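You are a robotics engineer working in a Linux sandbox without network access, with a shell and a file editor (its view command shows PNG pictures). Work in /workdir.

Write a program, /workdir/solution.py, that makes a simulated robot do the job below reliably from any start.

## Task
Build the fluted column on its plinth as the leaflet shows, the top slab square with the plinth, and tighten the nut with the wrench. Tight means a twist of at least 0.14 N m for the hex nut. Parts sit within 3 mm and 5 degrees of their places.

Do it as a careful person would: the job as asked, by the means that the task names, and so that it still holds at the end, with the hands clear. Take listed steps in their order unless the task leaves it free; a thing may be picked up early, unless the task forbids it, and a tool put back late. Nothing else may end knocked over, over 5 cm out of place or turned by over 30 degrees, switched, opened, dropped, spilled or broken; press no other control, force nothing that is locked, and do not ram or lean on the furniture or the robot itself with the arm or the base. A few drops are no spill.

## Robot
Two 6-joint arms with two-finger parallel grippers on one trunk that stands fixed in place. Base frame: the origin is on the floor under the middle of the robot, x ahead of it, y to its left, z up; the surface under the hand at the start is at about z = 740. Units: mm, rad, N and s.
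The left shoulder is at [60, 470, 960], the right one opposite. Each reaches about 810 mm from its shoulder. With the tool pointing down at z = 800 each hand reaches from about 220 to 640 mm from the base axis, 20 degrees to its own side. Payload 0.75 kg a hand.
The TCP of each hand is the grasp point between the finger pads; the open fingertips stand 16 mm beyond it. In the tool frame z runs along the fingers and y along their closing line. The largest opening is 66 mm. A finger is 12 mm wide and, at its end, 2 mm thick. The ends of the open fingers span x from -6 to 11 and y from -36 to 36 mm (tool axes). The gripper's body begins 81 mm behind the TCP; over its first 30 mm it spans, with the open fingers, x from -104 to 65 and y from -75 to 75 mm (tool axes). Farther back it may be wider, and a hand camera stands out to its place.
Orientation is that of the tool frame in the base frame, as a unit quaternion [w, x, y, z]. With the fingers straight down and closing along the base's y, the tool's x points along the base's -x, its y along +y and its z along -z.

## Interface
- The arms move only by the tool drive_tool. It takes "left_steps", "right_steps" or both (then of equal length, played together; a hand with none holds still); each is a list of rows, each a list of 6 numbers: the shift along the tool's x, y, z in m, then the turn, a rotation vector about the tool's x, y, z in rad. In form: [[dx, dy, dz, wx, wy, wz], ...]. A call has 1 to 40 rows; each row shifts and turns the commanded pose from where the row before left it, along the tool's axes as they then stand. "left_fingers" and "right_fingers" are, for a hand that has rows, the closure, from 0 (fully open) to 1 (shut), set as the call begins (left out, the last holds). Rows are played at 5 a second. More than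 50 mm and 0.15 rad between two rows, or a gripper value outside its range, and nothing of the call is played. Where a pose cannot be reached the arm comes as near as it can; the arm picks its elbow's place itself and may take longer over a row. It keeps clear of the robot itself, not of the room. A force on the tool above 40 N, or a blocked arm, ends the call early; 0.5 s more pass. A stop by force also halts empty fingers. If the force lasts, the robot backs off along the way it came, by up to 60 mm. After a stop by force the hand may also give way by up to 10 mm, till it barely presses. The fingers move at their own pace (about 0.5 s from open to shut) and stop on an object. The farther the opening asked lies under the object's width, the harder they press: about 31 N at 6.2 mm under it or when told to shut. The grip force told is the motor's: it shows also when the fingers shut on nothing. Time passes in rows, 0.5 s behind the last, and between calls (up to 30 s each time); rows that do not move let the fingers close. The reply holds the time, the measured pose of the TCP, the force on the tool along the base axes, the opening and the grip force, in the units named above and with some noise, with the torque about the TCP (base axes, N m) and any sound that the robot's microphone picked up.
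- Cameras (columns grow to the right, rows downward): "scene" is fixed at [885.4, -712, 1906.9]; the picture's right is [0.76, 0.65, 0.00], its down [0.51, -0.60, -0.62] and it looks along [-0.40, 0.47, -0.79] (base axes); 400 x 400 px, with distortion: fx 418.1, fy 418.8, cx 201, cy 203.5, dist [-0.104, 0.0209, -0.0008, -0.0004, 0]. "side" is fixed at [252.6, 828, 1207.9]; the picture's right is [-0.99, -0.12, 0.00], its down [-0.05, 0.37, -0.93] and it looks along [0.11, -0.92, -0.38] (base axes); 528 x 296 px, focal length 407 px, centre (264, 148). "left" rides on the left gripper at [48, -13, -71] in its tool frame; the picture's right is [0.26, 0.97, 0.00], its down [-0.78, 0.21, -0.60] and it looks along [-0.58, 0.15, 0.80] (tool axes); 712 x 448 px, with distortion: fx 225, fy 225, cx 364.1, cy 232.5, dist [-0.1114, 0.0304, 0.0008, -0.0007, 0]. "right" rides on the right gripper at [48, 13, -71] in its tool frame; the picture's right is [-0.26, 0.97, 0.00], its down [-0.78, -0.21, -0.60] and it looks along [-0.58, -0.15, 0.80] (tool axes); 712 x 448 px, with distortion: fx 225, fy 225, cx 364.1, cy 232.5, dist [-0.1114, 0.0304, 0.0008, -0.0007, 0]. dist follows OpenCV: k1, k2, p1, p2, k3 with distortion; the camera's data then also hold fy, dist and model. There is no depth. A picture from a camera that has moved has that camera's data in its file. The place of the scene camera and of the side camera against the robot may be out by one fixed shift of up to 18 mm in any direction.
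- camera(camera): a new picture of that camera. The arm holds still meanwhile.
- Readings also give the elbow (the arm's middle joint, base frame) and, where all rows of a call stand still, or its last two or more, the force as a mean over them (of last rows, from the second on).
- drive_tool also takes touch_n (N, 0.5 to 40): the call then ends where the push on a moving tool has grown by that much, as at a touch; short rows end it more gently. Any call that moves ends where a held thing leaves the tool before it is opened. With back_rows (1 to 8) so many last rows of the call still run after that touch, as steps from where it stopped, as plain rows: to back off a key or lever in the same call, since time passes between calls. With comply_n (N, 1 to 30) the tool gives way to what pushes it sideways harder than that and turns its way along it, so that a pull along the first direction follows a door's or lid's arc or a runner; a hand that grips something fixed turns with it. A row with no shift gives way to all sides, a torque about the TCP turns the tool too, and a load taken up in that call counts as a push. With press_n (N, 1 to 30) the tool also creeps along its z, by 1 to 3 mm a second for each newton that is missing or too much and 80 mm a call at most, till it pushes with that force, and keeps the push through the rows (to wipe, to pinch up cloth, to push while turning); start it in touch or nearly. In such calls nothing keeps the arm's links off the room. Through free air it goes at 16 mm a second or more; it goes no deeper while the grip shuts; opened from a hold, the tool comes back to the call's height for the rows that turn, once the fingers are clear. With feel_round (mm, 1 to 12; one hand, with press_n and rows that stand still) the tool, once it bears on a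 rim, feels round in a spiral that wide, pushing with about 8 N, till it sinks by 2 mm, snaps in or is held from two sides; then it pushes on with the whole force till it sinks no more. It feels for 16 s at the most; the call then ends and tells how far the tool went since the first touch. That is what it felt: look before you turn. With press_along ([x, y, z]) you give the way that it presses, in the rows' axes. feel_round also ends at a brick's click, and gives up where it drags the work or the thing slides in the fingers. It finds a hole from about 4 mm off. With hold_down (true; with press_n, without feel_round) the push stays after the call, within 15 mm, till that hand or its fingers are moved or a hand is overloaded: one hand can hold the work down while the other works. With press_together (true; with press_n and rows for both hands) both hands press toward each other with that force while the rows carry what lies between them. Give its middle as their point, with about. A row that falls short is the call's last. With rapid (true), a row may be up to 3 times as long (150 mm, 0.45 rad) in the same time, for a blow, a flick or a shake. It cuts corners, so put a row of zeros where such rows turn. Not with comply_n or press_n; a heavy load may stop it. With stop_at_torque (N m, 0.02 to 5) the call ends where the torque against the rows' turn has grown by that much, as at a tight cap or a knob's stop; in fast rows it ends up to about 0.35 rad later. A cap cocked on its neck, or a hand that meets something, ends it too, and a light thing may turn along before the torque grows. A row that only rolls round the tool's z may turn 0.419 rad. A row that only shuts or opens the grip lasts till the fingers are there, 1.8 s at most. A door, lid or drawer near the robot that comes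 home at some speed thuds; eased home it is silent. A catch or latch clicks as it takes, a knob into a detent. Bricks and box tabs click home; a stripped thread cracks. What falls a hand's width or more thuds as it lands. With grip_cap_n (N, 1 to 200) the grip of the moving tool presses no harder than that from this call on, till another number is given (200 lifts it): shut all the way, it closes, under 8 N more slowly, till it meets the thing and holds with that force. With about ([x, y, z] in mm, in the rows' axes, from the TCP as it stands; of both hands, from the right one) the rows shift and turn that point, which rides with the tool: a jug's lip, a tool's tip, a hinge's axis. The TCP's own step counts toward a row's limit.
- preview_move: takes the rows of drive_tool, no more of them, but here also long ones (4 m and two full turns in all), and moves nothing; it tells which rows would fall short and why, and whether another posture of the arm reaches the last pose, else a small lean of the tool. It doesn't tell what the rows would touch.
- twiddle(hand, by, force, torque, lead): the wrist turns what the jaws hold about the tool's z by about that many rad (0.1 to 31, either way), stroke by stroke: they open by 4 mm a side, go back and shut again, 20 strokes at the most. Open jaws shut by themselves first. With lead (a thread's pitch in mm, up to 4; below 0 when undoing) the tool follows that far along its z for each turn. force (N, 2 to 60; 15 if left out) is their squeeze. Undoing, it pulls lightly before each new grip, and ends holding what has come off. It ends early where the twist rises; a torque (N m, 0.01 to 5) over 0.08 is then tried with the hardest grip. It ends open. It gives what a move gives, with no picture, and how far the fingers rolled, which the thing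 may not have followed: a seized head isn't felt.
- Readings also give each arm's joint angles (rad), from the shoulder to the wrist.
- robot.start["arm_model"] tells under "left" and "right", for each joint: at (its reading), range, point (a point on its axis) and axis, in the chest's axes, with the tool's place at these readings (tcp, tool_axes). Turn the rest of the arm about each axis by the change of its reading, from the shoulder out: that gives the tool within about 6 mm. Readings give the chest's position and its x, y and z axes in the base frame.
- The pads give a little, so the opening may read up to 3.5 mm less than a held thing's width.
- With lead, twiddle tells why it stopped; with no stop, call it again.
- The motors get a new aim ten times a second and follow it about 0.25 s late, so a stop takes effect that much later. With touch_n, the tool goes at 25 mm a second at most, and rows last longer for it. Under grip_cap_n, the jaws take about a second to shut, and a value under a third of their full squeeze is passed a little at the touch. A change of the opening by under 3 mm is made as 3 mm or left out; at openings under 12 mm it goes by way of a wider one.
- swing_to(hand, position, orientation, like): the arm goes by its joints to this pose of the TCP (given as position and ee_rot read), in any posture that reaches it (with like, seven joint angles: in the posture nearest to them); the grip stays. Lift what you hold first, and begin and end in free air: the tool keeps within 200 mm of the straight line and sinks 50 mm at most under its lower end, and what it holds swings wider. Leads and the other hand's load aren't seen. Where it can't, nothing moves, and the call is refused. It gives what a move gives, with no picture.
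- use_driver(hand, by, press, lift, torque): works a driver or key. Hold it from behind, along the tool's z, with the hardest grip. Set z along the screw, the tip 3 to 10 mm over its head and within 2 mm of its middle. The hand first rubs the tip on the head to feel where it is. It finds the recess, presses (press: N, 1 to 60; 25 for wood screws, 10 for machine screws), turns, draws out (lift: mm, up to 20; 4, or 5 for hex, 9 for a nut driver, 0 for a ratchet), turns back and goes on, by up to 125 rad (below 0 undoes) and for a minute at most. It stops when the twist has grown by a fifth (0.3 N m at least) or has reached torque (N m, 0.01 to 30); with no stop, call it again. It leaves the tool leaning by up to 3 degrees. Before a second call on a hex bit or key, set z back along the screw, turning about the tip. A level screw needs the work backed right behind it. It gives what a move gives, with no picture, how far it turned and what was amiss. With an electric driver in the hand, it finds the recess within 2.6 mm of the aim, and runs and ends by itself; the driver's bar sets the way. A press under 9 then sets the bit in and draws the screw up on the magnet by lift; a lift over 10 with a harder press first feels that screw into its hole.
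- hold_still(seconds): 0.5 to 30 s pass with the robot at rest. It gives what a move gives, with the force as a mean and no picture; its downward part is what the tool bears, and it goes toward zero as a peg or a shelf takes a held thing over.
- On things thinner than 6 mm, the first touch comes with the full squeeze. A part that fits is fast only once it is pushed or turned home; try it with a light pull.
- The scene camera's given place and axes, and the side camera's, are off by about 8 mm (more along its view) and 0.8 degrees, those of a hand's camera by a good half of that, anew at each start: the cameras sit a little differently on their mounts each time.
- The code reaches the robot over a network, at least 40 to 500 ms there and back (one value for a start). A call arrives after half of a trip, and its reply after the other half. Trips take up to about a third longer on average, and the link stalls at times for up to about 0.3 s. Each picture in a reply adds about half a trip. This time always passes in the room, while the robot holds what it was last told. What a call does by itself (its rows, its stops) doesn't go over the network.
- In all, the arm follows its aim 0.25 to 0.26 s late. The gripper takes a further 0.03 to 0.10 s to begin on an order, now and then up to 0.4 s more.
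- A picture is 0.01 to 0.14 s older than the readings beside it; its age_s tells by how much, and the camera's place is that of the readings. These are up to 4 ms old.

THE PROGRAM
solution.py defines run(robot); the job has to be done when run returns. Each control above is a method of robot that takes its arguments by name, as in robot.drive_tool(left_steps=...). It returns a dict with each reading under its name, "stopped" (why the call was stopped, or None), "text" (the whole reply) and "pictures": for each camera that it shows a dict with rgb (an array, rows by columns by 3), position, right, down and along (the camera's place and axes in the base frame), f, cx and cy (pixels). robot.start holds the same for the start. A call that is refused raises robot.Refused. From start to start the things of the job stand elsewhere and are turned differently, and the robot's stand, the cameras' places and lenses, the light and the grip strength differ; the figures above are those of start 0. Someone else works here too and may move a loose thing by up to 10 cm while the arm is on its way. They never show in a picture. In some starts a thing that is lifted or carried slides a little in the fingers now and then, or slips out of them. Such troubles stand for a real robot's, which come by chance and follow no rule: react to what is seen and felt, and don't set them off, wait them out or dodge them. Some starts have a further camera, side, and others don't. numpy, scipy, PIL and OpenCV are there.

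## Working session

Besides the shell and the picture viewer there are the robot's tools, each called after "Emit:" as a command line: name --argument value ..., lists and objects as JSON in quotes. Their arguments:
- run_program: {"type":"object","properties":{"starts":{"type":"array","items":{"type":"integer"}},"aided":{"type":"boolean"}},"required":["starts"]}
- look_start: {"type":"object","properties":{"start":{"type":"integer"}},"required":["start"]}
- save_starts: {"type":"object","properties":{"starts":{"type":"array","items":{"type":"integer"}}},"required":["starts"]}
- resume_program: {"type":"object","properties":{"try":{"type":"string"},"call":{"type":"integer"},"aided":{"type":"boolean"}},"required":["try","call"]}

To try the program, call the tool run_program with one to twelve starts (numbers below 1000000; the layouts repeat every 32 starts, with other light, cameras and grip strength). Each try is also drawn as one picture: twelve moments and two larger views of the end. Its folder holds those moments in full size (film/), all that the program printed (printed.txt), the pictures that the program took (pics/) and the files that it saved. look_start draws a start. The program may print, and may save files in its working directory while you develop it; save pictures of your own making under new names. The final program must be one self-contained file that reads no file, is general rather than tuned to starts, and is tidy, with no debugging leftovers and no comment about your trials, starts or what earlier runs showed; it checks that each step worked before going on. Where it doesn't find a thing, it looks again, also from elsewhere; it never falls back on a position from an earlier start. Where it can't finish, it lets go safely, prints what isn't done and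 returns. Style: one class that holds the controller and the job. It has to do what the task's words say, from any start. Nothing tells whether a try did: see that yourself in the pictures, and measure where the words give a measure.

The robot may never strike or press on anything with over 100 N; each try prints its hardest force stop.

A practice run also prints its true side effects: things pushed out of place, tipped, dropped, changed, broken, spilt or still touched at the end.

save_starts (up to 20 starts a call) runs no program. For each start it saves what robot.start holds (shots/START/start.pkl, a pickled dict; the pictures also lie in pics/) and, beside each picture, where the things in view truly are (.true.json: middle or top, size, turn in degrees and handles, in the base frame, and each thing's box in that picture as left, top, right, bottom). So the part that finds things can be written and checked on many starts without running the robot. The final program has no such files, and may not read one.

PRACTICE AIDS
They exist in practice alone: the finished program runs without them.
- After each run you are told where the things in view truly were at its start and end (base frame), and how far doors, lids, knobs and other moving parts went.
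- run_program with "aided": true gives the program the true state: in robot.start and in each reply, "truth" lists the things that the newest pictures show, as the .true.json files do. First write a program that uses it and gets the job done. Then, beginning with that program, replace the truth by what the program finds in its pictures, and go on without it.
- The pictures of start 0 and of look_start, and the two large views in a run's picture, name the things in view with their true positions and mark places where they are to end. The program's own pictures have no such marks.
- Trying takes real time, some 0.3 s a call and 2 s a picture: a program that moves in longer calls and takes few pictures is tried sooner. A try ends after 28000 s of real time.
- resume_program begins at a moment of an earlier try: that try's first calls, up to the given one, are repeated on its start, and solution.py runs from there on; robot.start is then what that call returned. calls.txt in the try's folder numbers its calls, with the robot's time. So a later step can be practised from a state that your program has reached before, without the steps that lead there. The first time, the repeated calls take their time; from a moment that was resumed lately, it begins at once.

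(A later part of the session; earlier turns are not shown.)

```bash
cd /workdir && cat src/50_ctrl.py
```

```text
# ---------------------------------------------------------------- the controller and the job

class Trouble(Exception):
    """A step that did not work out."""


class Part:
    """A thing of the job: where it is, or how it sits in a hand; fitted is its place in the column, once it is there."""

    def __init__(self, kind, pose):
        self.kind, self.pose, self.in_hand, self.fitted = kind, pose, None, None


STILL, ROW_UNITS = [0.0] * 6, np.array([1000, 1000, 1000, 1, 1, 1])
SEEN, AT_REST = 0.35, [1.2, 1.2, 1.5, 0.02, 0.02, 0.04]
MOST_STEPS, MOST_SETBACKS, MOST_SECONDS = 45, 6, 3000
SPOTS = np.array([(x, y) for x in range(230, 760, 45) for y in range(-600, 601, 45)], float)
AWKWARD, LIGHT_GRIP, NUT_CLEAR, HANGING = 6.0, 5.0, 28.0, 35.0
ROLL_STIFFNESS, ROLL_FRICTION = 10.4, 0.03
# The nut counts as tight once the spanner has turned it this far from finger-tight and this twist (N m) is felt.
TIGHT_TURN, TIGHT = deg(84), 0.16
# The jaw's turn against the nut's axes as it slides on, its play there, its height over the strap, and its place between strokes.
FLATS, PLAY, JAW_RISE, BESIDE = deg(31.5), deg(2.5), 0.7, shift(-22, 0, 6)
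# Stages of slipping a ring over the tenons: the arc of their rim that it covers (degrees from the fingers), and which way
# and how far (mm) it is pushed meanwhile.  Rolling passes one side at a time; the slab has no room to tilt enough for that.
ROLLING = [(112, 248, 180, 6), (112, 238, 95, 3), (45, 235, 75, 3.5), (58, 235, -70, 3), (62, 318, -75, 3.5), (65, 305, 0, 3),
           (40, 320, 0, 3.5)]
STRAIGHT = [(110, 250, 180, 3), (90, 270, 180, 1.5), (48, 312, 0, 0.6)]
SMALLEST_STEP = deg([0.10, 0.06, 0.14, 0.3, 0.25, 0.3])
MOST_LAG = deg([0.3, 0.7, 0.7, 0.6, 0.6, 0.6])
LANDING_SPREAD = deg([0.06, 0.04, 0.08, 0.18, 0.15, 0.15])
# Poses of the left hand, mirrored for the right: x, y, z, the way it leans, how far, and its roll (degrees).
PARK = (300, 400, 1100, -15, 15, 0)
SURVEY = [(260, 570, 1050, -75, 35, 75), (460, 520, 1110, 120, 0, 135), (370, 440, 1070, 90, 15, -180),
          (520, 80, 1080, -90, 50, 0), (260, 160, 1080, -15, 55, 180), (250, 70, 1060, -15, 5, 15),
          (620, 220, 1070, -45, 30, 180), (580, 480, 1080, -60, 30, -135), (550, 480, 1080, -75, 65, 180),
          (390, 350, 1110, -30, 40, 180)]


def posture(hand, x, y, z, way, lean, roll):
    s = SIDE[hand]
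    return inverse(hand, shift(x, y * s, z) @ rot_z(deg(way) * s) @ rot_y(-deg(lean)) @ rot_z(deg(roll) * s) @ DOWN)


def alike(kind, pose):
    return [pose @ rot_z(2 * np.pi * k / kind.turns) for k in range(kind.turns)]


def twins(kind, pose):
    """The poses that look much like this one from above."""
    middle = shift(*kind.mesh.middle)
    flips = [np.eye(4)] + [rot_z(np.pi)] * (kind.turns == 1)
    if kind is STAVE and abs(pose[2, 2]) < 0.7:
        flips += [rot_x(np.pi), rot_y(np.pi)]
    return [pose @ middle @ flip @ inv(middle) for flip in flips]


def propped(kind, pose):
    """The twins of a level pose; for a stave also poses with one end up, in which its outline may lie elsewhere along it."""
    poses = twins(kind, pose)
    if kind is STAVE:
        poses += [twin @ shift(z=along) @ rot_y(0.18 * np.sign(-twin[2, 0])) for twin in poses for along in (-30, 0, 30)]
    return poses


def dipped(kind, start, stop, toward=0, push=0, steepest=15):
    """A top ring's pose from the middle of the tenons' tops, tilted so that it covers their rim between two angles (degrees)."""
    low, hinge = rot_z(deg(start + stop) / 2 - np.pi), -kind.inner * np.cos(deg(stop - start) / 2)
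    room = TENON_TOP - SEATS[kind.name][0][2, 3] - 2
    tilt = min(deg(steepest), np.arcsin(room / max(kind.outer + hinge, room)))
    return shift(*circle(push, 1, deg(toward))[0]) @ low @ shift(hinge) @ rot_y(-tilt) @ shift(-hinge) @ inv(low)


def dipping(kind, mirrored=False):
    """The poses through which a top ring goes over the tenons, the first of them clear above."""
    poses = [dipped(kind, *((360 - stop, 360 - start, -toward, push) if mirrored else (start, stop, toward, push)))
             for start, stop, toward, push in (STRAIGHT if kind is SLAB else ROLLING)]
    return [shift(z=4 - apply(poses[0], kind.mesh.points)[:, 2].min()) @ poses[0]] + poses


def rows_along(start, poses):
    """Rows through these poses, and where they end.  The robot reads four decimals, so each row mends the last."""
    rows = []
    for T in poses:
        rows.append(np.round(pose_twist(inv(start) @ T) / ROW_UNITS, 4).tolist())
        start = start @ twist_pose(rows[-1] * ROW_UNITS)
    return rows, start


class ColumnBuilder:
    """Moves the two arms, looks through their cameras and builds the column."""

    def __init__(self, robot):
        self.robot = robot
        self.reply = robot.start
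        self.rng = np.random.default_rng(0)
        self.errors = {hand: np.zeros(len(ERROR_PRIOR)) for hand in SIDE}
        STAND.update(NOMINAL)
        self.command = {hand: self.read_joints(hand) for hand in SIDE}
        self.aim = {hand: forward(hand, self.command[hand]) for hand in SIDE}
        self.adrift = {hand: True for hand in SIDE}
        self.lag = {hand: np.zeros((2, 6)) for hand in SIDE}
        self.rising = {hand: np.zeros(6, bool) for hand in SIDE}
        self.held = {hand: None for hand in SIDE}
        self.trail = {hand: [] for hand in SIDE}
        self.setbacks, self.calibrated, self.in_doubt = 0, False, True
        self.parts, self.lost, self.fixtures, self.table = [], [], [Part(UNSEEN, np.eye(4))], TABLE
        self.survey = self.plinth = self.spanner_home = self.watcher = None
        self.local = np.eye(4)
        self.snug, self.turned, self.tight = False, 0.0, False

    # ------------------------------------------------------------ readings

    def read_joints(self, hand):
        """The motors' angles, from the joint readings and the finer reading of the tool's pose."""
        q = np.delete(np.array(self.reply[hand + "_joint angles"], float), 2)
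        w, x, y, z = self.reply[hand + "_ee_rot"]
        T = forward(hand, q, NOMINAL[hand])
        miss = np.r_[self.reply[hand + "_position"] - T[:3, 3],
                     (Rotation.from_quat([x, y, z, w]) * Rotation.from_matrix(T[:3, :3].T)).as_rotvec()]
        weight = np.array([10, 10, 10, 1500, 1500, 1500.0])
        J = jacobian(hand, q) * weight[:, None]
        return q + np.linalg.solve(J.T @ J + 1200.0 ** 2 * np.eye(6), J.T @ (miss * weight))

    def joints(self, hand):
        return self.read_joints(hand) + self.errors[hand][:6]

    def tool(self, hand):
        return forward(hand, self.joints(hand))

    def width(self, hand):
        return float(self.reply[hand + "_width"])

    # ------------------------------------------------------------ motion

    def rest_error(self, hand, q, rising):
        """Where a joint comes to rest against its command, after rising or falling to q."""
        forearm = np.sin(q[1] + q[2])
        lever = 0.42 * np.sin(q[1] + 0.196) + 0.3 * forearm
        down = deg([0.12, 4.83 * lever - 0.13, 0.86 * forearm, 0.27, 0.26, 0.14]) + self.lag[hand][0]
        up = deg([-0.2, 1.37 * lever - 0.48, 0.48 * forearm - 0.44, -0.21, -0.16, -0.22]) + self.lag[hand][1]
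        return np.where(rising, up, down)

    def play(self, hand, commands, rest=0, **options):
        """Plays commanded joint angles, in shorter rows where they lie far apart, then so many rows of rest."""
        poses = []
        for last, q in zip([self.command[hand], *commands], commands):
            length, angle = gap(forward(hand, last), forward(hand, q))
            count = int(max(length / 46, angle / 0.14, np.abs(q - last).max() / 0.3)) + 1
            poses += [forward(hand, step) for step in np.linspace(last, q, count + 1)[1:]]
        rows, self.aim[hand] = rows_along(self.aim[hand], poses)
        rows += [STILL] * rest
        for first in range(0, len(rows), 40):
            try:
                self.reply = self.robot.drive_tool(**{hand + "_steps": rows[first:first + 40]}, **options)
                hitch = self.reply["stopped"] or next((key for key in self.reply if "out of reach" in key), None)
            except self.robot.Refused as refusal:
                hitch = str(refusal)
            if hitch:
                self.command[hand], self.adrift[hand] = self.read_joints(hand), True
                raise Trouble(f"the {hand} arm was stopped: {hitch}")
        if len(commands):
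            self.command[hand] = commands[-1]

    def commands_for(self, hand, path):
        """Commands under which the joints, with their friction, pass through these true angles."""
        commands, last, command = [], self.joints(hand), self.command[hand]
        rising, moved = self.rising[hand].copy(), np.zeros(6, bool)
        for q in path:
            going = np.abs(q - last) > np.where(moved & (rising == (q > last)), 1e-9, SMALLEST_STEP / 2)
            rising, moved, last = np.where(going, q > last, rising), moved | going, np.where(going, q, last)
            command = np.where(going, q - self.errors[hand][:6] - self.rest_error(hand, q, rising), command)
            commands.append(np.clip(command, JOINT_LOW + 0.01, JOINT_HIGH - 0.01))
        return commands, rising, moved

    def track(self, hand, path, rest=0, learn=True, **options):
        """Moves through true joint angles, one a row, and learns how far the joints lag."""
        if self.adrift[hand]:
            self.anchor(hand)
        commands, rising, moved = self.commands_for(hand, path)
        self.rising[hand] = rising
        self.play(hand, commands, rest, **options)
        if learn:
            miss = np.clip(self.joints(hand) - path[-1], -deg(0.8), deg(0.8))
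            self.lag[hand][rising.astype(int), np.arange(6)] += 0.35 * miss * moved
            self.lag[hand] = np.clip(self.lag[hand], -MOST_LAG, MOST_LAG)

    def timed(self, hand, waypoints, room):
        """Joint angles a row apart along the waypoints: slow at each corner and where room is scarce."""
        path = []
        for a, b in zip(waypoints, waypoints[1:]):
            shares = np.linspace(0, 1, int(np.abs(b - a) @ JOINT_LEVERS / 8) + 3)
            Q = a + (b - a) * shares[:, None]
            points = body_points(hand, Q, room.balls)[0]
            stride = np.linalg.norm(np.diff(points, axis=0), axis=2).max(1)
            along = np.cumsum(stride) - stride / 2
            R = batch_frames(hand, Q)[2]
            angle = np.linalg.norm(np.diff(R, axis=0), axis=(1, 2)) / np.sqrt(2)
            speed = np.minimum(np.clip(room.clearance(Q)[1:] * 1.1, 12, 44), 5 + 3.2 * np.sqrt(np.minimum(along, stride.sum() - along)))
            clock = np.r_[0, np.cumsum(np.maximum(stride / speed, angle / 0.13) + 1e-6)]
            path += [a + (b - a) * share for share in np.interp(np.linspace(0, clock[-1], int(clock[-1]) + 2)[1:], clock, shares)]
        return path

    def standing(self, without=(), sunk=0.0):
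        """The solids of everything that stands or lies about, the table and its fixtures sunk by so much."""
        return (moved([TABLE_TOP], shift(z=self.table - sunk)) + [ROBOT_STAND]
                + [s for part in self.fixtures for s in moved(part.kind.solids, shift(z=-sunk) @ part.pose)]
                + [s for part in self.resting(without) for s in moved(part.kind.solids, part.pose)])

    def resting(self, without=()):
        return [part for part in self.parts if part not in without and part.in_hand is None]

    def room(self, hand):
        other, balls = OTHER[hand], hand_balls(hand, self.width(hand))
        solids = self.standing() + arm_solids(other, self.joints(other), self.width(other))
        load, other_load = self.held[hand], self.held[other]
        if load:
            balls = np.vstack([balls, np.c_[apply(load.in_hand, load.kind.balls[:, :3]), load.kind.balls[:, 3]]])
        if other_load:
            solids += moved(other_load.kind.solids, self.tool(other) @ other_load.in_hand)
        return Room(hand, balls, solids)

    def allowed(self, hand, path):
        """Whether the robot itself would follow these true joint angles."""
        picks = path[::-(-len(path) // 38)] + path[-1:]
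        rows = rows_along(self.aim[hand], [forward(hand, q) for q in self.commands_for(hand, picks)[0]])[0]
        return "every row is in reach" in self.robot.preview_move(**{hand + "_steps": rows})

    def travel(self, hand, goal, rest=2):
        """Goes to these true joint angles by a way that is clear of everything known; a hand that watches it gives way first."""
        watcher, self.watcher = self.watcher, None
        if watcher == OTHER[hand]:
            self.park(watcher)
        if np.isnan(goal).any():
            raise Trouble(f"the {hand} arm cannot reach that far")
        for margin in 28, 36, 18, 10:
            if self.adrift[hand]:
                self.anchor(hand)
            room = self.room(hand)
            waypoints = room.path(self.joints(hand), goal, self.rng, margin)
            path = self.timed(hand, waypoints, room) if waypoints else None
            if path and self.allowed(hand, path):
                self.trail[hand] = []
                return self.track(hand, path, rest)
        raise Trouble(f"the {hand} arm found no way")

    def park(self, hand):
        if np.abs(self.joints(hand) - posture(hand, *PARK)).max() > 0.1:
            self.travel(hand, posture(hand, *PARK), rest=0)

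    def slide(self, hand, *poses, speed=8.0, rest=0, **options):
        """Moves the tool straight from pose to pose, speed mm a row, and notes the way back."""
        way = [self.tool(hand)]
        self.trail[hand] = self.trail[hand] + way + list(poses[:-1])
        for T in poses:
            length, angle = gap(way[-1], T)
            count = int(max(length / speed, angle / (0.012 * speed))) + 1
            shares = np.linspace(0, 1, count + 1)[1:]
            if count > 2:
                shares = np.r_[shares[:-1], 1 - 0.35 / count, 1]
            way += [between(way[-1], T, share) for share in shares]
        path = inverse(hand, np.array(way))
        if np.isnan(path).any() or np.abs(np.diff(path, axis=0)).max() > 1.5:
            raise Trouble(f"the {hand} arm cannot reach that far")
        self.track(hand, list(path[1:]), rest, **options)

    def withdraw(self, hand, *poses, speed=7.0, rest=0):
        """Leaves a narrow place through these poses, or else by the way that the tool came."""
        way_out = list(poses) or self.trail[hand][::-1]
        try:
            if way_out:
                self.slide(hand, *way_out, speed=speed, rest=rest)
        finally:
            self.trail[hand] = way_out[-1:]
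        self.trail[hand] = []

    def swivel(self, hand, axis, tool, start, stop, sink=0.0, step=deg(6.5), rest=1, **options):
        """Turns the tool, given in the axes of a pose, about that pose's z from one angle to another."""
        count = int(abs(stop - start) / step) + 1
        shares = np.r_[np.linspace(0, 1, count + 1)[1:-1], 1 - 0.35 / count, 1]
        path = inverse(hand, np.array([axis @ shift(z=-sink * s) @ rot_z(start + (stop - start) * s) @ tool for s in shares]))
        if np.isnan(path).any():
            raise Trouble(f"the {hand} arm cannot turn that far")
        self.track(hand, list(path), rest, learn=False, **options)

    def settle(self, hand, T, focus, allowed, tries=10, learn=True):
        """Nudges single joints until a frame on the tool is where tool pose T has it; returns what is still amiss.

        allowed: how far (mm, degrees) it may be off along and about its own axes."""
        weight = 1 / np.r_[allowed[:3], deg(allowed[3:])]
        for attempt in range(tries + 1):
            q = self.joints(hand)
            now = forward(hand, q) @ focus
            miss = pose_twist(inv(now) @ T @ focus)
            if np.linalg.norm(miss * weight) < 1.3 + 0.09 * attempt or attempt == tries:
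                return miss
            J = jacobian(hand, q)
            J[:3] += np.cross(J[3:].T, now[:3, 3] - forward(hand, q)[:3, 3]).T
            J, miss = np.vstack([now[:3, :3].T @ J[:3], now[:3, :3].T @ J[3:]]) * weight[:, None], miss * weight
            choices = []
            for chosen in map(np.array, itertools.product([False, True], repeat=6)):
                if chosen.any():
                    part = J[:, chosen]
                    step = np.zeros(6)
                    step[chosen] = np.linalg.solve(part.T @ part + 1000 * np.eye(chosen.sum()), part.T @ miss)
                    step = np.where(chosen, np.sign(step) * np.maximum(np.abs(step), SMALLEST_STEP), 0)
                    choices.append((((miss - J @ step) ** 2).sum() + ((J * LANDING_SPREAD * chosen) ** 2).sum(), step))
            self.track(hand, [q + min(choices, key=lambda choice: choice[0])[1]], 1, learn)

    def fingers(self, hand, width, rest=1, **options):
        """Opens or shuts the fingers to this width; 0 grips."""
        self.play(hand, [], rest, **{hand + "_fingers": float(np.clip(1 - width / OPEN, 0, 1))}, **options)

    def anchor(self, hand):
        """Swings to where the arm already is, which makes its command known exactly."""
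        q = self.read_joints(hand)
        q = q - self.rest_error(hand, q, self.rising[hand]) / 2 - self.rest_error(hand, q, ~self.rising[hand]) / 2
        T = forward(hand, q, NOMINAL[hand])
        x, y, z, w = Rotation.from_matrix(T[:3, :3]).as_quat()
        try:
            self.reply = self.robot.swing_to(hand=hand, position=T[:3, 3].tolist(), orientation=[w, x, y, z],
                                             like=np.insert(q, 2, 0.0).tolist())
        except self.robot.Refused:
            q = self.read_joints(hand)
        self.command[hand], self.aim[hand], self.adrift[hand] = q, forward(hand, q), False

    # ------------------------------------------------------------ looking

    def picture(self, hand):
        shot = self.robot.camera(camera=hand)["pictures"][hand]
        return View(hand, shot, {h: self.read_joints(h) for h in SIDE}, {h: self.width(h) for h in SIDE}, self.errors)

    def tour(self, scatter=0.0):
        """Pictures of the whole table from above, by each hand in turn; with scatter, from places a little off the usual ones."""
        views = []
        for hand in SIDE:
            self.park(OTHER[hand])
            for stop in SURVEY:
                q = posture(hand, *stop + scatter * self.rng.uniform(-1, 1, 6) * [30, 30, 10, 12, 5, 12])
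                with suppress(Trouble):
                    self.travel(hand, q if ease(q) > 0 else posture(hand, *stop))
                    views.append(self.picture(hand))
            self.park(hand)
        return views

    def calibrate(self):
        """Lifts the hands, tours the table and works out from the pictures where the arms and cameras truly are."""
        for hand in SIDE:
            q, rise = self.joints(hand), np.clip(1090 - self.tool(hand)[2, 3], 10, 150) / 520
            self.track(hand, list(np.linspace(q, q + np.array([0, -1.4, 0.9, 0, 0.2, 0]) * rise, 8)[1:]), learn=False)
        views = self.tour(scatter=min(self.setbacks, 1))
        errors, agreeing = calibrate_arms(views)
        if agreeing < 300:
            raise Trouble("the pictures do not tell how the arms stand")
        self.errors, self.calibrated = errors, True
        for hand in SIDE:
            STAND[hand], self.adrift[hand] = NOMINAL[hand] @ twist_pose(errors[hand][12:]), True
        for view in views:
            view.adopt(self.errors)
        return views

    def vantage(self, hand, point, distance, elevation=(20, 60), keep_off=(), unlike=()):
        """Joint angles from which this hand's camera sees the point well; None if there are none.

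        keep_off: solids to stay clear of besides those in the room; unlike: eyes whose directions add little."""
        count, s = 1500, SIDE[hand]
        axes = turns(2, self.rng.uniform(0, 2 * np.pi, count)) @ turns(1, deg(90 + self.rng.uniform(*elevation, count)))
        sight = axes[:, :, 2]
        eyes = point - sight * distance * self.rng.uniform(0.9, 1.6, (count, 1))
        poses = np.tile(np.eye(4), (count, 1, 1))
        poses[:, :3, :3] = (axes @ turns(2, self.rng.uniform(-np.pi, np.pi, count)) @ turns(1, deg(17.0) * np.ones(count))
                            @ turns(0, self.rng.uniform(-0.3, 0.3, count) + 0.08 * s))
        poses[:, :3, 3] = eyes - poses[:, :3, :3] @ MOUNT[hand][:3, 3]
        Q = inverse(hand, poses)
        spare = ease(Q)
        cost = (np.where(spare > 0.08, 0.1 / (np.abs(spare) + 0.01), np.inf) + 1.5 * np.linalg.norm(eyes - point, axis=1) / distance
                + np.nan_to_num(np.abs(Q - self.joints(hand))) @ JOINT_LEVERS / 1500)
        for eye in unlike:
            cost += 3 * np.maximum(sight @ unit(point - eye), 0) ** 4
        best = np.argsort(cost)[:250]
        best = best[np.isfinite(cost[best])]
        if not len(best):
            return None
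        room = self.room(hand)
        room.solids += list(keep_off)
        lines = point - sight[best, None] * np.linspace(24, distance * 0.8, 16)[:, None]
        cost = (cost[best] + np.where(room.clearance(Q[best], 31) > 30, 0, np.inf)
                + 3 * (clearances(lines, 0.0, room.solids, 5).min(1) < 3))
        return Q[best[cost.argmin()]] if np.isfinite(cost.min()) else None

    def face(self, hand, point, distance, **wishes):
        """Takes this hand to a vantage; False if it finds none."""
        for attempt in range(3):
            q = self.vantage(hand, np.array(point, float), distance * 1.25 ** attempt, **wishes)
            if q is not None:
                with suppress(Trouble):
                    self.travel(hand, q)
                    return True
        return False

    def look_at(self, hand, point, distance, **wishes):
        return self.picture(hand) if self.face(hand, point, distance, **wishes) else None

    def look_round(self, point, distance, count, elevation):
        """So many pictures of a point from different sides, by the nearer hand as far as it can take them."""
        views = []
        for hand in sorted(SIDE, key=lambda hand: np.linalg.norm(SHOULDER[hand] - point)):
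            for attempt in range(count - len(views)):
                self.park(OTHER[hand])
                views += filter(None, [self.look_at(hand, point, distance, elevation=elevation, unlike=[view.eye for view in views])])
        return views

    def blockers(self, without=()):
        return [(part.kind.mesh, part.pose) for part in self.resting(without) + self.fixtures if part.kind is not UNSEEN]
```

```bash
cd /workdir && cat src/55_stock.py build.py t130.py x17.py wd.py
```

```text
    # ------------------------------------------------------------ taking stock

    def floors(self, kind, pose):
        """The heights of the table and of whatever lies under a thing at this pose."""
        points = apply(pose, kind.balls[:, :3])
        tops = [self.table]
        for thing in self.standing([part for part in self.parts if part.kind is kind])[2:]:
            if is_level(thing.pose) and distance_to(thing, at_height(points[:, :2], thing.pose[2, 3])).min() < 0:
                tops.append(top_of(thing))
        return np.unique(np.round(tops, 1))

    def credit(self, kind, fit):
        """A fit's score, less something for how deep the thing would lie in the table or in other things."""
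        solids = self.standing([part for part in self.parts if part.kind is kind])
        return fit.score + 0.04 * min(clearances(apply(fit.pose, kind.mesh.points), 0.0, solids, 0).min() + 1.5, 0)

    def fit_resting(self, kind, starts, views, blockers, tilt=0.0):
        """The best fit from these poses: lying level on something if the pictures allow it, else as they have it."""
        mesh, tilt, credit = kind.mesh, max(tilt, min(8 / kind.mesh.radius, 0.3)), functools.partial(self.credit, kind)
        rough = max((fit_on_level(mesh, pose, views, 4, 4, tilt, 0.35, (8, 5, 3), blockers, 7.0) for pose in starts), key=credit)
        free = fit_on_level(mesh, rough.pose, views, 2, 3, tilt, 0.2, (3, 2), blockers)
        poses = sorted((levelled(mesh, free.pose, floor) for floor in self.floors(kind, free.pose)),
                       key=lambda pose: gap(pose, free.pose)[0])
        flat = max((fit_on_level(mesh, pose, views, 2, 0.8, 0.0005, 0.2, (3, 2), blockers)
                    for pose in poses if gap(pose, free.pose)[0] < gap(poses[0], free.pose)[0] + 5), key=credit)
        best = flat if credit(flat) > credit(free) - 0.03 else free
        best.score = credit(best)
        return best

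    def find_fixed(self, kind, known):
        """The thing of this kind that stands on the table; None if there is none."""
        fits = []
        for pose in self.survey.shapes(kind, self.table, 2, known):
            views = nearest_views(self.survey.views, apply(pose, kind.mesh.middle), 12)
            fits += [fit_on_level(kind.mesh, twin, views, 6, 3 if kind is PLINTH else 1, 0.0005, 0.1, (10, 6, 3, 2), spacing=6.0)
                     for twin in twins(kind, pose)]
        best = max(fits, key=lambda fit: fit.score, default=None)
        self.note(kind, fits)
        return Part(kind, best.pose) if best and best.score > SEEN else None

    def find_workplace(self):
        """Finds the plinth, and the leaflet, rack and tool board that the arms have to keep clear of."""
        fixtures = [Part(LEAFLET, pose) for pose in self.survey.shapes(LEAFLET, self.table, 1, least=0.6)]
        plinth = self.find_fixed(PLINTH, fixtures)
        if not plinth:
            raise Trouble("the plinth is not to be seen")
        plinth.pose = plinth.fitted = min(alike(PLINTH, plinth.pose), key=lambda pose: abs(heading(pose)))
        self.table = plinth.pose[2, 3]
        for kind in RACK, BOARD:
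            fixtures += filter(None, [self.find_fixed(kind, fixtures + [plinth])])
        self.plinth, self.parts, self.fixtures = plinth, [plinth], fixtures

    def missing(self, kind):
        return (8 if kind is STAVE else 1) - sum(part.kind is kind for part in self.parts)

    def find_loose(self, hints):
        """Adds the missing things that the pictures bear out best, from these hints: a kind and poses to start from."""
        fits = []
        for kind, starts in hints:
            views = nearest_views(self.survey.views, apply(starts[0], kind.mesh.middle), 9)
            whole = self.fit_resting(kind, starts, views, [])
            tried = [self.fit_resting(kind, [pose], views, self.blockers()) for pose in twins(kind, whole.pose)]
            fit = max(tried, key=lambda fit: fit.score)
            fit.likeness = self.survey.likeness(kind, fit.pose, views)
            fit.score *= min(1.5 * fit.count / (whole.count + 1), 2.5 * fit.likeness + 0.4 * (kind is NUT), 1)
            fits.append((kind, fit))
            self.note(kind, tried)
        for kind, fit in sorted(fits, key=lambda pair: -pair[1].score):
            taken = clearances(apply(fit.pose, kind.balls[:, :3]), 0.0, self.standing()[2:], 1) < -2.5
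            if self.missing(kind) and fit.score > SEEN and taken.mean() < 0.25:
                self.parts.append(Part(kind, fit.pose))

    def note(self, *a):
        pass

    def find_parts(self, last_seen=()):
        """Searches the table for whatever is missing, at one height after another, and where such things last were."""
        leaflet = [thing for thing in self.fixtures if thing.kind is LEAFLET]
        upright = [(part.kind, [part.pose]) for part in last_seen if part.kind is STAVE and part.pose[2, 2] > 0.7]
        if self.missing(STAVE):
            self.find_loose(upright + [(STAVE, [pose @ rot_z(yaw) for yaw in deg([0, 45, 90, 135])])
                                       for pose in self.survey.posts(self.table, leaflet + self.parts)])
        for kinds, levels in SEARCH:
            for level in levels:
                hints = [(part.kind, [part.pose] + self.askew(part.kind) * int(self.off_axis(part.pose) < HANGING))
                         for part in last_seen if part.kind in kinds and level == levels[0]]
                for kind in filter(self.missing, kinds):
                    wooden = self.fixtures + [part for part in self.parts if LOOKS[part.kind.name][0] is WOOD]
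                    known = wooden if LOOKS[kind.name][0] is WOOD and not level else leaflet
                    hints += [(kind, propped(kind, pose)) for pose in self.survey.shapes(kind, self.table + level, 3 + self.missing(kind), known)]
                self.find_loose([hint for hint in hints if self.missing(hint[0])])

    def still_there(self, part):
        """Whether the pictures leave it likely that a fitted part is in its place."""
        kind = part.kind
        if kind is NUT and part.pose[2, 3] < self.on_plinth(ROD_TOP - NUT_HEIGHT)[2, 3]:
            return True
        views = nearest_views(self.survey.views, apply(part.pose, kind.mesh.middle), 9)
        fit = fit_on_level(kind.mesh, part.pose, views, 1.5, 2.0, 0.01, 0.3 if kind is NUT else 0.02, (4, 2), self.blockers([part]))
        fit.likeness = self.survey.likeness(kind, fit.pose, views)
        self.note(kind, [fit])
        return (fit.count < 60 or (kind is NUT and fit.score > 0.5)
                or (fit.score > (0.27 if kind in (STAVE, NUT) else 0.47) and fit.likeness > (0.6 if kind is STAVE else 0.12)))

    def check_column(self, views):
        """Finds the column again and takes from it, from the top down, the parts that are not surely there; returns them."""
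        column, gone = self.column(), []
        fit = fit_on_level(joined([(part.kind.mesh, part.pose) for part in column], self.plinth.pose), self.plinth.pose,
                           nearest_views(views, self.plinth.pose[:3, 3], 12), 1.5, 0.2, 0.0005, 0.02, (6, 3, 2), spacing=6.0)
        if fit.score < 0.25:
            raise Trouble("the plinth is not to be seen")
        change, self.parts = fit.pose @ inv(self.plinth.pose), column
        for part in column:
            part.pose, part.fitted = change @ part.pose, change @ part.fitted
        for kind in LEAFLET_ORDER[:0:-1]:
            gone += [part for part in self.parts if part.kind is kind and not self.still_there(part)]
            self.parts = [part for part in column if part not in gone]
            if any(part.kind is kind for part in self.parts):
                break
        return gone

    def take_stock(self, views):
        """Finds anew where everything is, from pictures of the whole table."""
        self.survey, last_seen = Survey(views), self.loose() + self.lost
        if self.plinth:
            last_seen += self.check_column(views)
        else:
            self.find_workplace()
        self.find_parts(last_seen)
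        for kind in LEAFLET_ORDER[1:]:
            for part in self.loose(kind):
                self.note_if_seated(part)
            if self.loose(kind) or self.missing(kind):
                break
        self.lost = [part for part in last_seen if self.missing(part.kind)]
        self.snug &= any(part.kind is NUT for part in self.column())
        self.survey.forget_pictures()

    def inspect_nut(self, nut):
        """Finds from close by how the nut lies, which the pictures from above are too coarse for."""
        views = self.look_round(apply(nut.pose, NUT.mesh.middle), 90, 3, (40, 70))
        leans = [rot_z(way) @ rot_y(deg(tilt)) @ rot_z(deg(yaw)) @ shift(*-NUT.mesh.middle)
                 for tilt, count in ((0, 1), (30, 6), (55, 10), (85, 12))
                 for way in np.arange(count) * 2 * np.pi / count for yaw in (0, 30)]
        for attempt in range(2):
            middle = shift(*apply(nut.pose, NUT.mesh.middle))
            fit = self.fit_resting(NUT, [middle @ lean for lean in leans], views, self.blockers([nut]))
            nut.pose = fit.pose
        if fit.score < 0.42:
            raise Trouble("the nut is not where it was expected")
        if nut.pose[2, 2] < 0:
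            nut.pose = nut.pose @ shift(*2 * NUT.mesh.middle) @ rot_x(np.pi)
        return fit
import glob,sys
def source(): return ''.join(open(f).read() for f in sorted(glob.glob('/workdir/src/[1-9]*.py')))
if __name__=='__main__':
    # build.py final | build.py devmain.py [limit]
    if sys.argv[1]=='final': s=source()
    else: s='WD_LIMIT=%s\n'%(sys.argv[2] if len(sys.argv)>2 else 1500)+"import os\nos.environ['OPENBLAS_NUM_THREADS']='1'\n"+open('wd.py').read()+source()+open('devlog.py').read()+open(sys.argv[1]).read()
    compile(s,'solution.py','exec');open('solution.py','w').write(s);print(len(s.splitlines()),'lines')
from t74 import *
def ev(run,n0,n1):
    print('==',run);T=pickle.load(open(f'runs/{run}/track.pkl','rb'));S=pickle.load(open(f'runs/{run}/shots.pkl','rb'))
    for l in open(f'runs/{run}/log.txt'):
        w=l.split()
        if w and w[0].isdigit() and n0<=int(w[0])<=n1: print('  ',re.sub(' +',' ',l.strip())[:130])
    ns=[s['n'] for s in S if n0<=s['n']<=n1];b,v=at(run,ns[-1]);h=v.hand
    tool=v.tools[h];p=min(b.loose(STAVE),key=lambda p:np.linalg.norm(apply(p.pose,(0,0,152))-apply(tool,TIP)))
    t=min([t for t in v.truth if 'stave' in t['name']],key=lambda t:np.linalg.norm(t['centre']-apply(p.pose,(0,0,81))))
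    print('   stave',p.pose[:3,3].round(1),'yaw %.0f'%np.degrees(heading(p.pose)),'true',t['centre'],t['yaw'],t['tilt'],'G',(apply(b.G,t['centre'])-t['centre']).round(1))
    for t in T:
        if n0<=t['n']<=n1 and t['hand']==h:
            q=t['q']+b.errors[h][:6];P=inv(p.pose)@forward(h,q)
            print('     ',t['n'],len(t['commands']),'tip',apply(P,TIP).round(1),'z',P[:3,2].round(2),'y',P[:3,1].round(2),'w',t['w'],'q',np.degrees(q).round(0))
    return ns
for a in sys.argv[1:]:
    s,n0,n1=a.split(':');ev('018_start'+s,int(n0),int(n1))
def run(robot):
    r=Counted(robot);r.cap=2200;b=ColumnBuilder(r);b.G=np.eye(4);job_spies();print(os.getcwd())
    guarded(b,b.build)
import threading as _th, os as _os, sys as _sys, time as _tm, faulthandler as _fh
def _watch(limit=WD_LIMIT):
    _tm.sleep(limit); print('WATCHDOG', flush=True); _fh.dump_traceback(_sys.__stderr__); _os._exit(3)
_th.Thread(target=_watch, daemon=True).start()
```

```bash
cd /workdir && cat t128.py | head -60; timeout 200 python3 t128.py 2>&1 | tail -70; cat src/15_hand.py
```

```text
import glob,re,collections
rows=[]
for f in sorted(glob.glob('runs/01[4-8]_start*/log.txt')):
    L=open(f).read().splitlines();first=True;hand=None;pre=None
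    for i,l in enumerate(L):
        if 'take' in l and 'spanner' in l and 'take_stock' not in l: hand=l.split()[4];first=True
        if 'recount' in l: first=True
        if 'on_flats' in l and first:
            first=False;m=re.search(r'on_flats (\w+) jaw \[(.*?)\] radial(\S+).*? t(\d+) slab',l)
            g=[x for x in L[i-4:i] if ' guide ' in x]
            if m: rows.append((int(m[3]),hand,m[1][0],int(m[4]),f[5:8]+'_'+f.split('start')[1][:3],re.search(r'off (\[.*?\])',g[-2])[1].split()[1:3] if len(g)>1 else ''))
for h in 'left','right':
    print(h,' '.join('%+d%s'%(r[0],'.' if r[2]=='T' and r[3]<2 else 'X') for r in sorted(rows,key=lambda r:r[0]) if r[1]==h))
left -34. -33. -15X -15. -11X -8. -5X -5X -1. -1. +5. +12. +13. +14X +18. +19. +19. +22. +24. +25. +25. +25. +28. +30X +31. +32. +32. +33X +33. +34. +34. +36. +37.
right -25X -17X -12. -7. -6. +13X +13X +16X +19X +26X +27X +27X


# ---------------------------------------------------------------- the gripper's shape

OPEN = 66.0
TIP = np.array([3.3, 0.0, 16.0])
TIP_HALF = 5.8
# Sections of a finger: z, least and greatest x, inner and outer y beyond half the opening.
FINGER = np.array([(-75, -24, 24, 7.5, 27), (-55, -27, 29, 7.5, 27), (-45, -24, 29, 6.3, 25), (-33, -20.5, 21, 5, 22),
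                   (16, -2.5, 9.1, 0.2, 1.6)])


def finger_sections(width, side):
    sections = []
    for z, x0, x1, inner, outer in FINGER:
        y0, y1 = sorted((side * (width / 2 + inner), side * (width / 2 + outer)))
        sections.append([(x0, y0, z), (x1, y0, z), (x1, y1, z), (x0, y1, z)])
    return sections


def finger_balls():
    balls = []
    for z, count in (15, 3), (10, 3), (2, 3), (-7, 3), (-19, 3), (-35, 3), (-58, 3):
        x0, x1, inner, outer = (np.interp(z, FINGER[:, 0], column) for column in FINGER.T[1:])
        radius = (outer - inner) * 0.58
        balls += [(x, (inner + outer) / 2, z, radius) for x in np.linspace(x0 + 0.8 * radius, x1 - 0.8 * radius, count)]
    return np.array(balls)


FINGER_BALLS = finger_balls()
BODY_BALLS = np.array([(x, y, -93, 22) for x in (-11, 11) for y in (-60, -30, 0, 30, 60)]
                      + [(0, y, -128, 38) for y in (-20, 20)] + [(0, 0, -165, 40), (50, -13, -78, 15),
                                                                 (-48, 0, -122, 30), (-82, 0, -118, 34)], float)


def hand_balls(hand, width):
    """Balls (x, y, z and radius, in tool axes) that cover the gripper at this opening."""
    finger = FINGER_BALLS + [0, width / 2, 0, 0]
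    return np.vstack([finger, finger * [1, -1, 1, 1], BODY_BALLS * [1, SIDE[hand], 1, 1]])
```

```bash
cd /workdir && cat devlog.py; sed -n 120,208p src/20_plan.py; cat mk.sh
```

```text
import pickle,time,traceback
np.set_printoptions(precision=2,suppress=True,linewidth=170)
class OutOfTime(BaseException): pass
class Counted:
    cap=1e9
    def __init__(s,robot,n=0): s._r=robot;s.n=n;s.start=robot.start;s.Refused=robot.Refused;s.truth=robot.start.get('truth');s.t=robot.start.get('t',0);s.seen={t['name']:t for t in s.truth or []}
    def __getattr__(s,k):
        f=getattr(s._r,k)
        def g(**a):
            if s.t>s.cap: raise OutOfTime()
            s.n+=1;o=f(**a);s.t=o.get('t',s.t)
            if o.get('stopped') or any('out of reach' in k or 'fall short' in k for k in o): print('   !! call',s.n,k,o.get('stopped'),[k_+': '+str(o[k_])[:150] for k_ in o if 'reach' in k_ or 'short' in k_])
            for k_ in o:
                if 'sound' in k_ or 'heard' in k_: print('   ~~ call',s.n,k_,o[k_])
            if 'truth' in o and o.get('pictures'):
                s.truth=o['truth']
                for t in s.truth: s.seen[t['name']]=t
            return o
        return g
def pack(views): return [{k:x for k,x in v.__dict__.items() if k not in('tones','clear')} for v in views]

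import glob
KIND={'fluted stave':STAVE,'base ring':BASE_RING,'thin neck ring':NECK_RING,'flared ring':FLARED_RING,'square top slab':SLAB,'steel strap':STRAP,'hex nut':NUT,'spanner':SPANNER,'column plinth':PLINTH}
LEAF={0:(607,-260,-7),4:(740,-200,0),38:(700,-275,1),45:(660,-85,5),52:(620,-270,3),63:(700,-140,-3)}
def truth_pose(t):
    k=KIND[t['name']];T=shift(*t['centre'][:2],t['foot_top_z'][0])@rot_z(deg(t['yaw']))
    if k is PLINTH: T=T@rot_z(np.pi/2)
    if k is SPANNER: T=T@shift(76.5,2,1)@rot_z(deg(13.8))
    if k is STAVE and t['tilt']>45: T=shift(*t['centre'])@rot_z(deg(t['yaw']))@rot_y(-np.pi/2)@shift(z=-81)
    return T
def fixtures_for(P,leaf=None):
    x,y,a=leaf or (P[0,3]+200,P[1,3]-220,0)
    return [Part(BOARD,P@shift(-155,30)),Part(RACK,P@shift(-30,240)),Part(LEAFLET,shift(x,y,P[2,3])@rot_z(deg(a))@shift(97))]
KINDS={k.name:k for k in [*KIND.values(),BOARD,RACK,LEAFLET]};KINDS['unseen']=UNSEEN;UNSEEN.name='unseen'
class _P(pickle.Pickler):
    def persistent_id(s,o): return o.name if isinstance(o,Record) and any(o is k for k in KINDS.values()) else None
class _U(pickle.Unpickler):
    def persistent_load(s,n): return KINDS[n]
def _mk(cls,d):
    o=cls.__new__(cls);o.__dict__.update(d);return o
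def save(b,name=None,**extra):
    d={k:v for k,v in b.__dict__.items() if k not in('robot','reply','parts','held','plinth','lost','fixtures','survey') and not callable(v)}
    for k in 'parts','lost','fixtures': d['_'+k]=[dict(p.__dict__) for p in getattr(b,k)]
    d['_held']={h:b.parts.index(p) if p else None for h,p in b.held.items()};d['_stand']=dict(STAND)
    d['_survey']=b.survey and dict(b.survey.__dict__,views=[],layers={},inland=b.survey.inland.astype(np.float16))
    d['_reply']={k:v for k,v in b.reply.items() if k!='pictures'};d['_n']=b.robot.n;d['_extra']=extra
    _P(open(name or 'ck_%d.pkl'%b.robot.n,'wb')).dump(d)
def load(robot,path):
    d=_U(open(path,'rb')).load();n=d.pop('_n');r=Counted(robot,n) if robot else None;b=ColumnBuilder.__new__(ColumnBuilder);b.robot=r
    for k in 'parts','lost','fixtures': setattr(b,k,[_mk(Part,p) for p in d.pop('_'+k)])
    b.held={h:None if i is None else b.parts[i] for h,i in d.pop('_held').items()};STAND.update(d.pop('_stand'))
    S=d.pop('_survey');b.survey=S and _mk(Survey,dict(S,inland=S['inland'].astype(float)))
    b.plinth=next((p for p in b.parts if p.kind is PLINTH),None);b.reply=d.pop('_reply');b.extra=d.pop('_extra');b.__dict__.update(d);return b
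def six(T): return pose_twist(T)*[1,1,1,57.3,57.3,57.3]
def spy(name,after=None,before=None):
    f=getattr(ColumnBuilder,name)
    def g(b,*a,**k):
        pre=before(b,*a,**k) if before else None
        o=f(b,*a,**k)
        if after:
            m=after(b,o,pre,*a,**k)
            if m is not None: print('%4d %5.0fs %-7s'%(b.robot.n,b.robot.t,name),m,flush=True)
        return o
    setattr(ColumnBuilder,name,g)
SHOTS=[]
def _shot(b,o,pre,*a,**k):
    SHOTS.append(dict(n=b.robot.n,local=b.local,view={k:x for k,x in o.__dict__.items() if k not in('tones','clear','rgb')},errors=b.errors,truth=b.robot.truth,
                      parts=[(p.kind.name,p.pose,p.in_hand,[h for h in SIDE if b.held[h] is p],p.fitted) for p in b.parts]))
def true_near(b,part):
    c=apply(inv(b.G)@part.pose,part.kind.mesh.middle);L=[t for t in b.robot.truth or [] if KIND.get(t['name']) is part.kind]
    if not L: return ''
    t=min(L,key=lambda t:np.linalg.norm(t['centre']-c));return 'TRUE c%s yaw %s tilt %s'%(np.array(t['centre'])-c,t['yaw'],t['tilt'])
TRACK=[]
def _pl_before(b,hand,commands,rest=0,**k): return b.read_joints(hand),b.command[hand].copy(),b.robot.t
def _pl_after(b,o,pre,hand,commands,rest=0,**k):
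    TRACK.append(dict(n=b.robot.n,hand=hand,q0=pre[0],c0=pre[1],t0=pre[2],t=b.robot.t,commands=np.array(commands),rest=rest,q=b.read_joints(hand),ok=o,opt=k,aim=b.__dict__.get('_aim'),held=b.held[hand] and b.held[hand].kind.name,F=b.reply[hand+'_contact_force'],M=b.reply[hand+'_wrist_torque'],w=b.width(hand)));b._aim=None
def _tr_before(b,hand,path,*a,**k): b._aim=path[-1]-b.errors[hand][:6]
def dump_track(): pickle.dump(TRACK,open('track.pkl','wb'));pickle.dump(SHOTS,open('shots.pkl','wb'))
def to_file():
    import builtins
    f=open('log.txt','w');globals()['print']=lambda *a,**k:builtins.print(*a,file=f,flush=True)
def spies():
    to_file()
    spy('picture',_shot);spy('play',_pl_after,_pl_before);spy('track',None,_tr_before)
    spy('take',lambda b,o,pre,p,c,**k:'%s %s w%.1f lean %.0f cost %.1f width %.1f at %s'%(p.kind.name,c.hand,c.grasp.width,np.degrees(c.grasp.lean),c.cost,b.width(c.hand),p.pose[:3,3].round()))
    spy('check',lambda b,o,pre,p,*a,**k:'%s score %.2f n%d moved %s'%(p.kind.name,o.score,o.count,six(inv(pre)@o.pose).round(1)),lambda b,p,*a,**k:p.pose)
    spy('gauge',lambda b,o,pre,h,*a,**k:'score %.2f n%d doubt %s moved %s local %s'%(o.score,o.count,o.doubt[:3].round(1),six(inv(pre)@o.pose).round(1),(apply(b.local,b.tool(h)[:3,3])-b.tool(h)[:3,3]).round(1)),lambda b,h,*a,**k:b.held[h].in_hand)
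    spy('guide',lambda b,o,pre,h,P,*a,**k:'z%.1f calls %d off %s F%s'%(P[-1][2,3]-b.plinth.pose[2,3],b.robot.n-pre,(-o*[1,1,1,57.3,57.3,57.3]).round(1),np.round(b.reply[h+'_contact_force'])),lambda b,*a,**k:b.robot.n)
    spy('spot_nut',lambda b,o,pre,p,v:'z%.2f behind %.0f %s'%(p.pose[2,3]-b.plinth.pose[2,3]-STRAP_TOP,np.degrees(o),tr(b,NUT)))
    spy('twist_felt',lambda b,o,pre,h:'%.2f turned %.0f w%.1f'%(o,np.degrees(b.turned),b.width(h)))
    def _w(b,o,pre,h,P,e):
        if not b.watcher: return 'NO WATCHER'
        d=(b.tool(b.watcher)@MOUNT[b.watcher])[:3,3]-P[-1][:3,3];own=(b.tool(h)@MOUNT[h])[:3,3]-P[-1][:3,3]
        return 'dist %.0f elev %.0f az-own %.0f'%(np.linalg.norm(d),np.degrees(np.arcsin(unit(d)[2])),np.degrees(wrap(np.arctan2(d[1],d[0])-np.arctan2(own[1],own[0]),2*np.pi)))
    spy('watch',_w)
    def _f(b,o,pre,h,A):
        a=b.jaw_angle(h,A);J=rot_z(-a)@inv(A)@b.load_pose(h);r=np.degrees(wrap(heading(b.load_pose(h))-np.arctan2(*(A[:3,3]-SHOULDER[h])[1::-1]),2*np.pi))
        return '%s jaw %s radial%+.0f yaw %.0f nut %s slab %s'%(o,six(J).round(1)[:5],r,np.degrees(heading(b.load_pose(h))),tr(b,NUT),tr(b,SLAB))
    spy('on_flats',lambda b,o,pre,h,ax,*a:_f(b,o,pre,h,ax));spy('recount',lambda b,o,pre,p:'turned %.0f tight %s strap %s'%(np.degrees(b.turned),b.tight,tr(b,STRAP)))
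    spy('plan_strokes',lambda b,o,pre,p:'%s lean %.0f sweep %.0f cost %.1f'%(o.hand,np.degrees(o.grasp.lean),np.degrees(o.sweep),o.cost))
    spy('let_go',lambda b,o,pre,h,P,*a:'off %s %s'%(six(inv(P)@pre.pose).round(1),true_rel(b,pre)),lambda b,h,*a:b.held[h])
def true_rel(b,part):
    c=apply(inv(b.G)@part.pose,part.kind.mesh.middle);L=[t for t in b.robot.truth or [] if KIND.get(t['name']) is part.kind]
    if not L: return ''
    t=min(L,key=lambda t:np.linalg.norm(t['centre']-c));P=apply(inv(b.G),b.plinth.pose[:3,3]);d=np.array(t['centre'])-P.round()
    return 'TRUE %s r%.1f az%.0f yaw %s tilt %s'%(d,np.hypot(*d[:2]),np.degrees(np.arctan2(d[1],d[0])),t['yaw'],t['tilt'])

def tr(b,kind):
    L=[t for t in b.robot.truth or [] if KIND.get(t['name']) is kind]
    if not L: return 'unseen'
    t=L[0];P=apply(inv(b.G),b.plinth.pose[:3,3]).round();return 'T%s y%s t%s'%(np.array(t['centre'])-P,t['yaw'],t['tilt'])
def fm(b,h,A):
    F=np.array(b.reply.get(h+'_mean force',b.reply[h+'_contact_force']),float);M=np.array(b.reply[h+'_wrist_torque'],float);r=(b.tool(h)[:3,3]-A[:3,3])/1000
    return 'F%s tz%.2f w%.1f g%.1f'%(F.round(0),(M+np.cross(r,F))[2],b.width(h),b.reply[h+'_finger_force'])

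def stock_text(b):
    out=[]
    for p in b.loose():
        c=apply(p.pose,p.kind.mesh.middle);out.append('%s%s%s'%(p.kind.name[:6],c.round().astype(int).tolist(),'' if is_level(p.pose) else '/'))
    return 'fitted %d missing %s | %s'%(len(b.column()),[k.name for k in KIND.values() if b.missing(k)],' '.join(out))
def _workplace(b,o,pre):
    t=b.robot.seen.get('column plinth');b.G=np.eye(4)
    if t: b.G=b.plinth.pose@inv(min(alike(PLINTH,truth_pose(t)),key=lambda T:abs(heading(T))))
    return 'plinth %s G %s fixtures %s'%(b.plinth.pose[:3,3].round(1),(b.plinth.pose[:3,3]-apply(inv(b.G),b.plinth.pose[:3,3])).round(1),[(f.kind.name,f.pose[:2,3].round().tolist()) for f in b.fixtures])
def _adv(b):
    save(b);dump_track();print('---- %4d %5.0fs cpu %.0f  next: %s%s'%(b.robot.n,b.robot.t,time.process_time(),[w for w,_,_ in b.steps_left()][:1],' (in doubt)'*b.in_doubt))
def job_spies():
    spies()
    spy('find_workplace',_workplace);spy('advance',None,_adv);spy('take_stock',lambda b,o,pre,v:'%d views '%len(v)+stock_text(b))
    spy('inspect_nut',lambda b,o,pre,p:'score %.2f n%d tilt %.0f z %.1f %s'%(o.score,o.count,np.degrees(np.arccos(min(1,p.pose[2,2]))),p.pose[2,3]-b.table,true_near(b,p)))
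    spy('tug_clear',lambda b,o,pre,p,*a:p.kind.name);spy('lay_flat',lambda b,o,pre,p:'%s'%o);spy('set_aside',lambda b,o,pre,g:'%s %s'%([p.kind.name for p in g],o));spy('free_hand',lambda b,o,pre,h:h)
    def note(b,kind,fits):
        if len(fits)==1 and hasattr(fits[0],'likeness') and b.plinth and b.off_axis(fits[0].pose)<45 and len(b.column())>1: print('     still_there',kind.name,'score %.2f n%d likeness %.2f'%(fits[0].score,fits[0].count,fits[0].likeness))
    ColumnBuilder.note=note
def guarded(b,f):
    try: f()
    except OutOfTime: print('OUT OF TIME')
    except Exception: print(traceback.format_exc())
    dump_track();import resource,builtins
    m='END calls %d t %.0f cpu %.0f rss %d left %s'%(b.robot.n,b.robot.t,time.process_time(),resource.getrusage(resource.RUSAGE_SELF).ru_maxrss//1000,list(dict.fromkeys(w for w,_,_ in b.steps_left()))[:2]);print(m);builtins.print(m)
            tree, other = trees[attempt % 2], trees[1 - attempt % 2]
            if ((attempt < 2 or grow(tree, rng.uniform(low, high), rng.choice([60, 200, 600])))
                    and grow(other, tree[-1][0], 1e6)):
                halves = []
                for branch in trees:
                    node, half = len(branch) - 1, []
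                    while node is not None:
                        half.append(branch[node][0])
                        node = branch[node][1]
                    halves.append(half)
                return shorten(halves[0][::-1] + halves[1][1:], is_free, rng)
        return None


def shorten(path, is_free, rng):
    for attempt in range(16):
        k = 0
        while attempt % 5 == 0 and k < len(path) - 2:
            if is_free(path[k], path[k + 2]):
                del path[k + 1]
            else:
                k += 1
        if len(path) == 2:
            break
        k, share = rng.integers(1, len(path) - 1), rng.uniform(0.2, 0.8)
        corner = path[k] + (path[k - 1] * share + path[k + 1] * (1 - share) - path[k]) * rng.uniform(0.1, 0.6, 6)
        if is_free(path[k - 1], corner) and is_free(corner, path[k + 1]):
            path[k] = corner
    return path


BACK_OFF, LIFT, TAKE_PLAY, PUT_PLAY = 42.0, 25.0, 6.5, 2.5


class Station:
    """One hand taking a part from a place, or bringing it there along a way; rates each grasp of the part."""

    def __init__(self, hand, kind, way, solids, play, extra=0.0):
        self.hand, self.kind, self.way, self.solids, self.play = hand, kind, way, solids, play
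        tools = np.array(way) @ np.array([hold.tool for hold in kind.grasps])[:, None]
        self.Q = inverse(hand, np.concatenate([tools] + [tools[:, -1:] @ shift(z=-BACK_OFF * k / 3) for k in (1, 2, 3)], 1))
        spare = ease_along(self.Q)
        elbow = np.nan_to_num(self.Q[:, len(way) - 1, 2])
        stretch = 0.2 / np.sin(np.maximum(elbow - 0.196, 0.1) / 2) + (play <= PUT_PLAY) * np.maximum(deg(45) - elbow, 0) / deg(3)
        self.bound = np.where(spare > 0.01, 0.25 / (np.abs(spare) + 0.03) + stretch, np.inf) + extra
        self.costs = {}

    def cost(self, k):
        if k not in self.costs:
            balls = hand_balls(self.hand, self.kind.grasps[k].width + 2 * self.play)
            balls[:, 3] += np.minimum(0.04 * (TIP[2] - balls[:, 2]), 6)
            room = Room(self.hand, balls, self.solids).clearance(self.Q[k], 12).min()
            self.costs[k] = self.bound[k] + 4 / (room + 0.5) if room > 0.3 else np.inf
        return self.costs[k]


def best_carry(takes, puts, patience=400):
    """The cheapest way to carry a part from one of these stations to one of those, in one grasp; None if none."""
    pairs = [(take, put) for take in takes for put in puts if take.hand == put.hand]
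    if not pairs:
        return None
    own = np.array([hold.cost for hold in takes[0].kind.grasps])
    bounds = np.array([take.bound + put.bound + own for take, put in pairs])
    best = None
    for index in np.argsort(bounds, axis=None):
        pair, k = divmod(index, len(own))
        if bounds[pair, k] + 0.7 >= (best.cost if best else np.inf) or patience < 0:
            break
        take, put = pairs[pair]
        patience -= (k not in take.costs) + (take.cost(k) < np.inf and k not in put.costs)
        if take.cost(k) < np.inf and take.cost(k) + put.cost(k) + own[k] < (best.cost if best else np.inf):
            best = Record(cost=take.cost(k) + put.cost(k) + own[k], hand=take.hand, grasp=take.kind.grasps[k],
                          play=take.play, start=take.way[-1], lift=(take.way[0] - take.way[-1])[2, 3], way=put.way, staged=False)
    return best


def carry_costs(takes, choices):
    """The cost of the best carry to each of several lists of stations; a fixed high one where it takes two grasps."""
    carries = [best_carry(takes, puts, 60) for puts in choices]
    return [min(carry.cost, 12.0) if carry else 12.0 for carry in carries]


def cheapest(stations, count):
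    """For each hand and grasp, the least cost among these stations."""
    costs = {hand: np.full(count, np.inf) for hand in SIDE}
    for station in stations:
        for k in np.nonzero(station.bound + 0.3 < costs[station.hand])[0]:
            costs[station.hand][k] = min(costs[station.hand][k], station.cost(k))
    return costs
#!/bin/bash
# mk.sh "starts A" "starts B" : two dry runs side by side, from the neck ring on unless ALL=1
timeout 560 python3 t65.py $1 > v/m1.txt 2>&1 &
sleep 3; timeout 560 python3 t65.py $2 > v/m2.txt 2>&1; wait
if [ -n "$ALL" ]; then cat v/m1.txt v/m2.txt | cut -c1-${W:-420}; else cat v/m1.txt v/m2.txt | sed -E 's/^([0-9]+ \[[^]]*\]).*\| NR/\1 NR/; s/\[The column is built and its nut is tight.\]/OK/' | cut -c1-${W:-330}; fi
```

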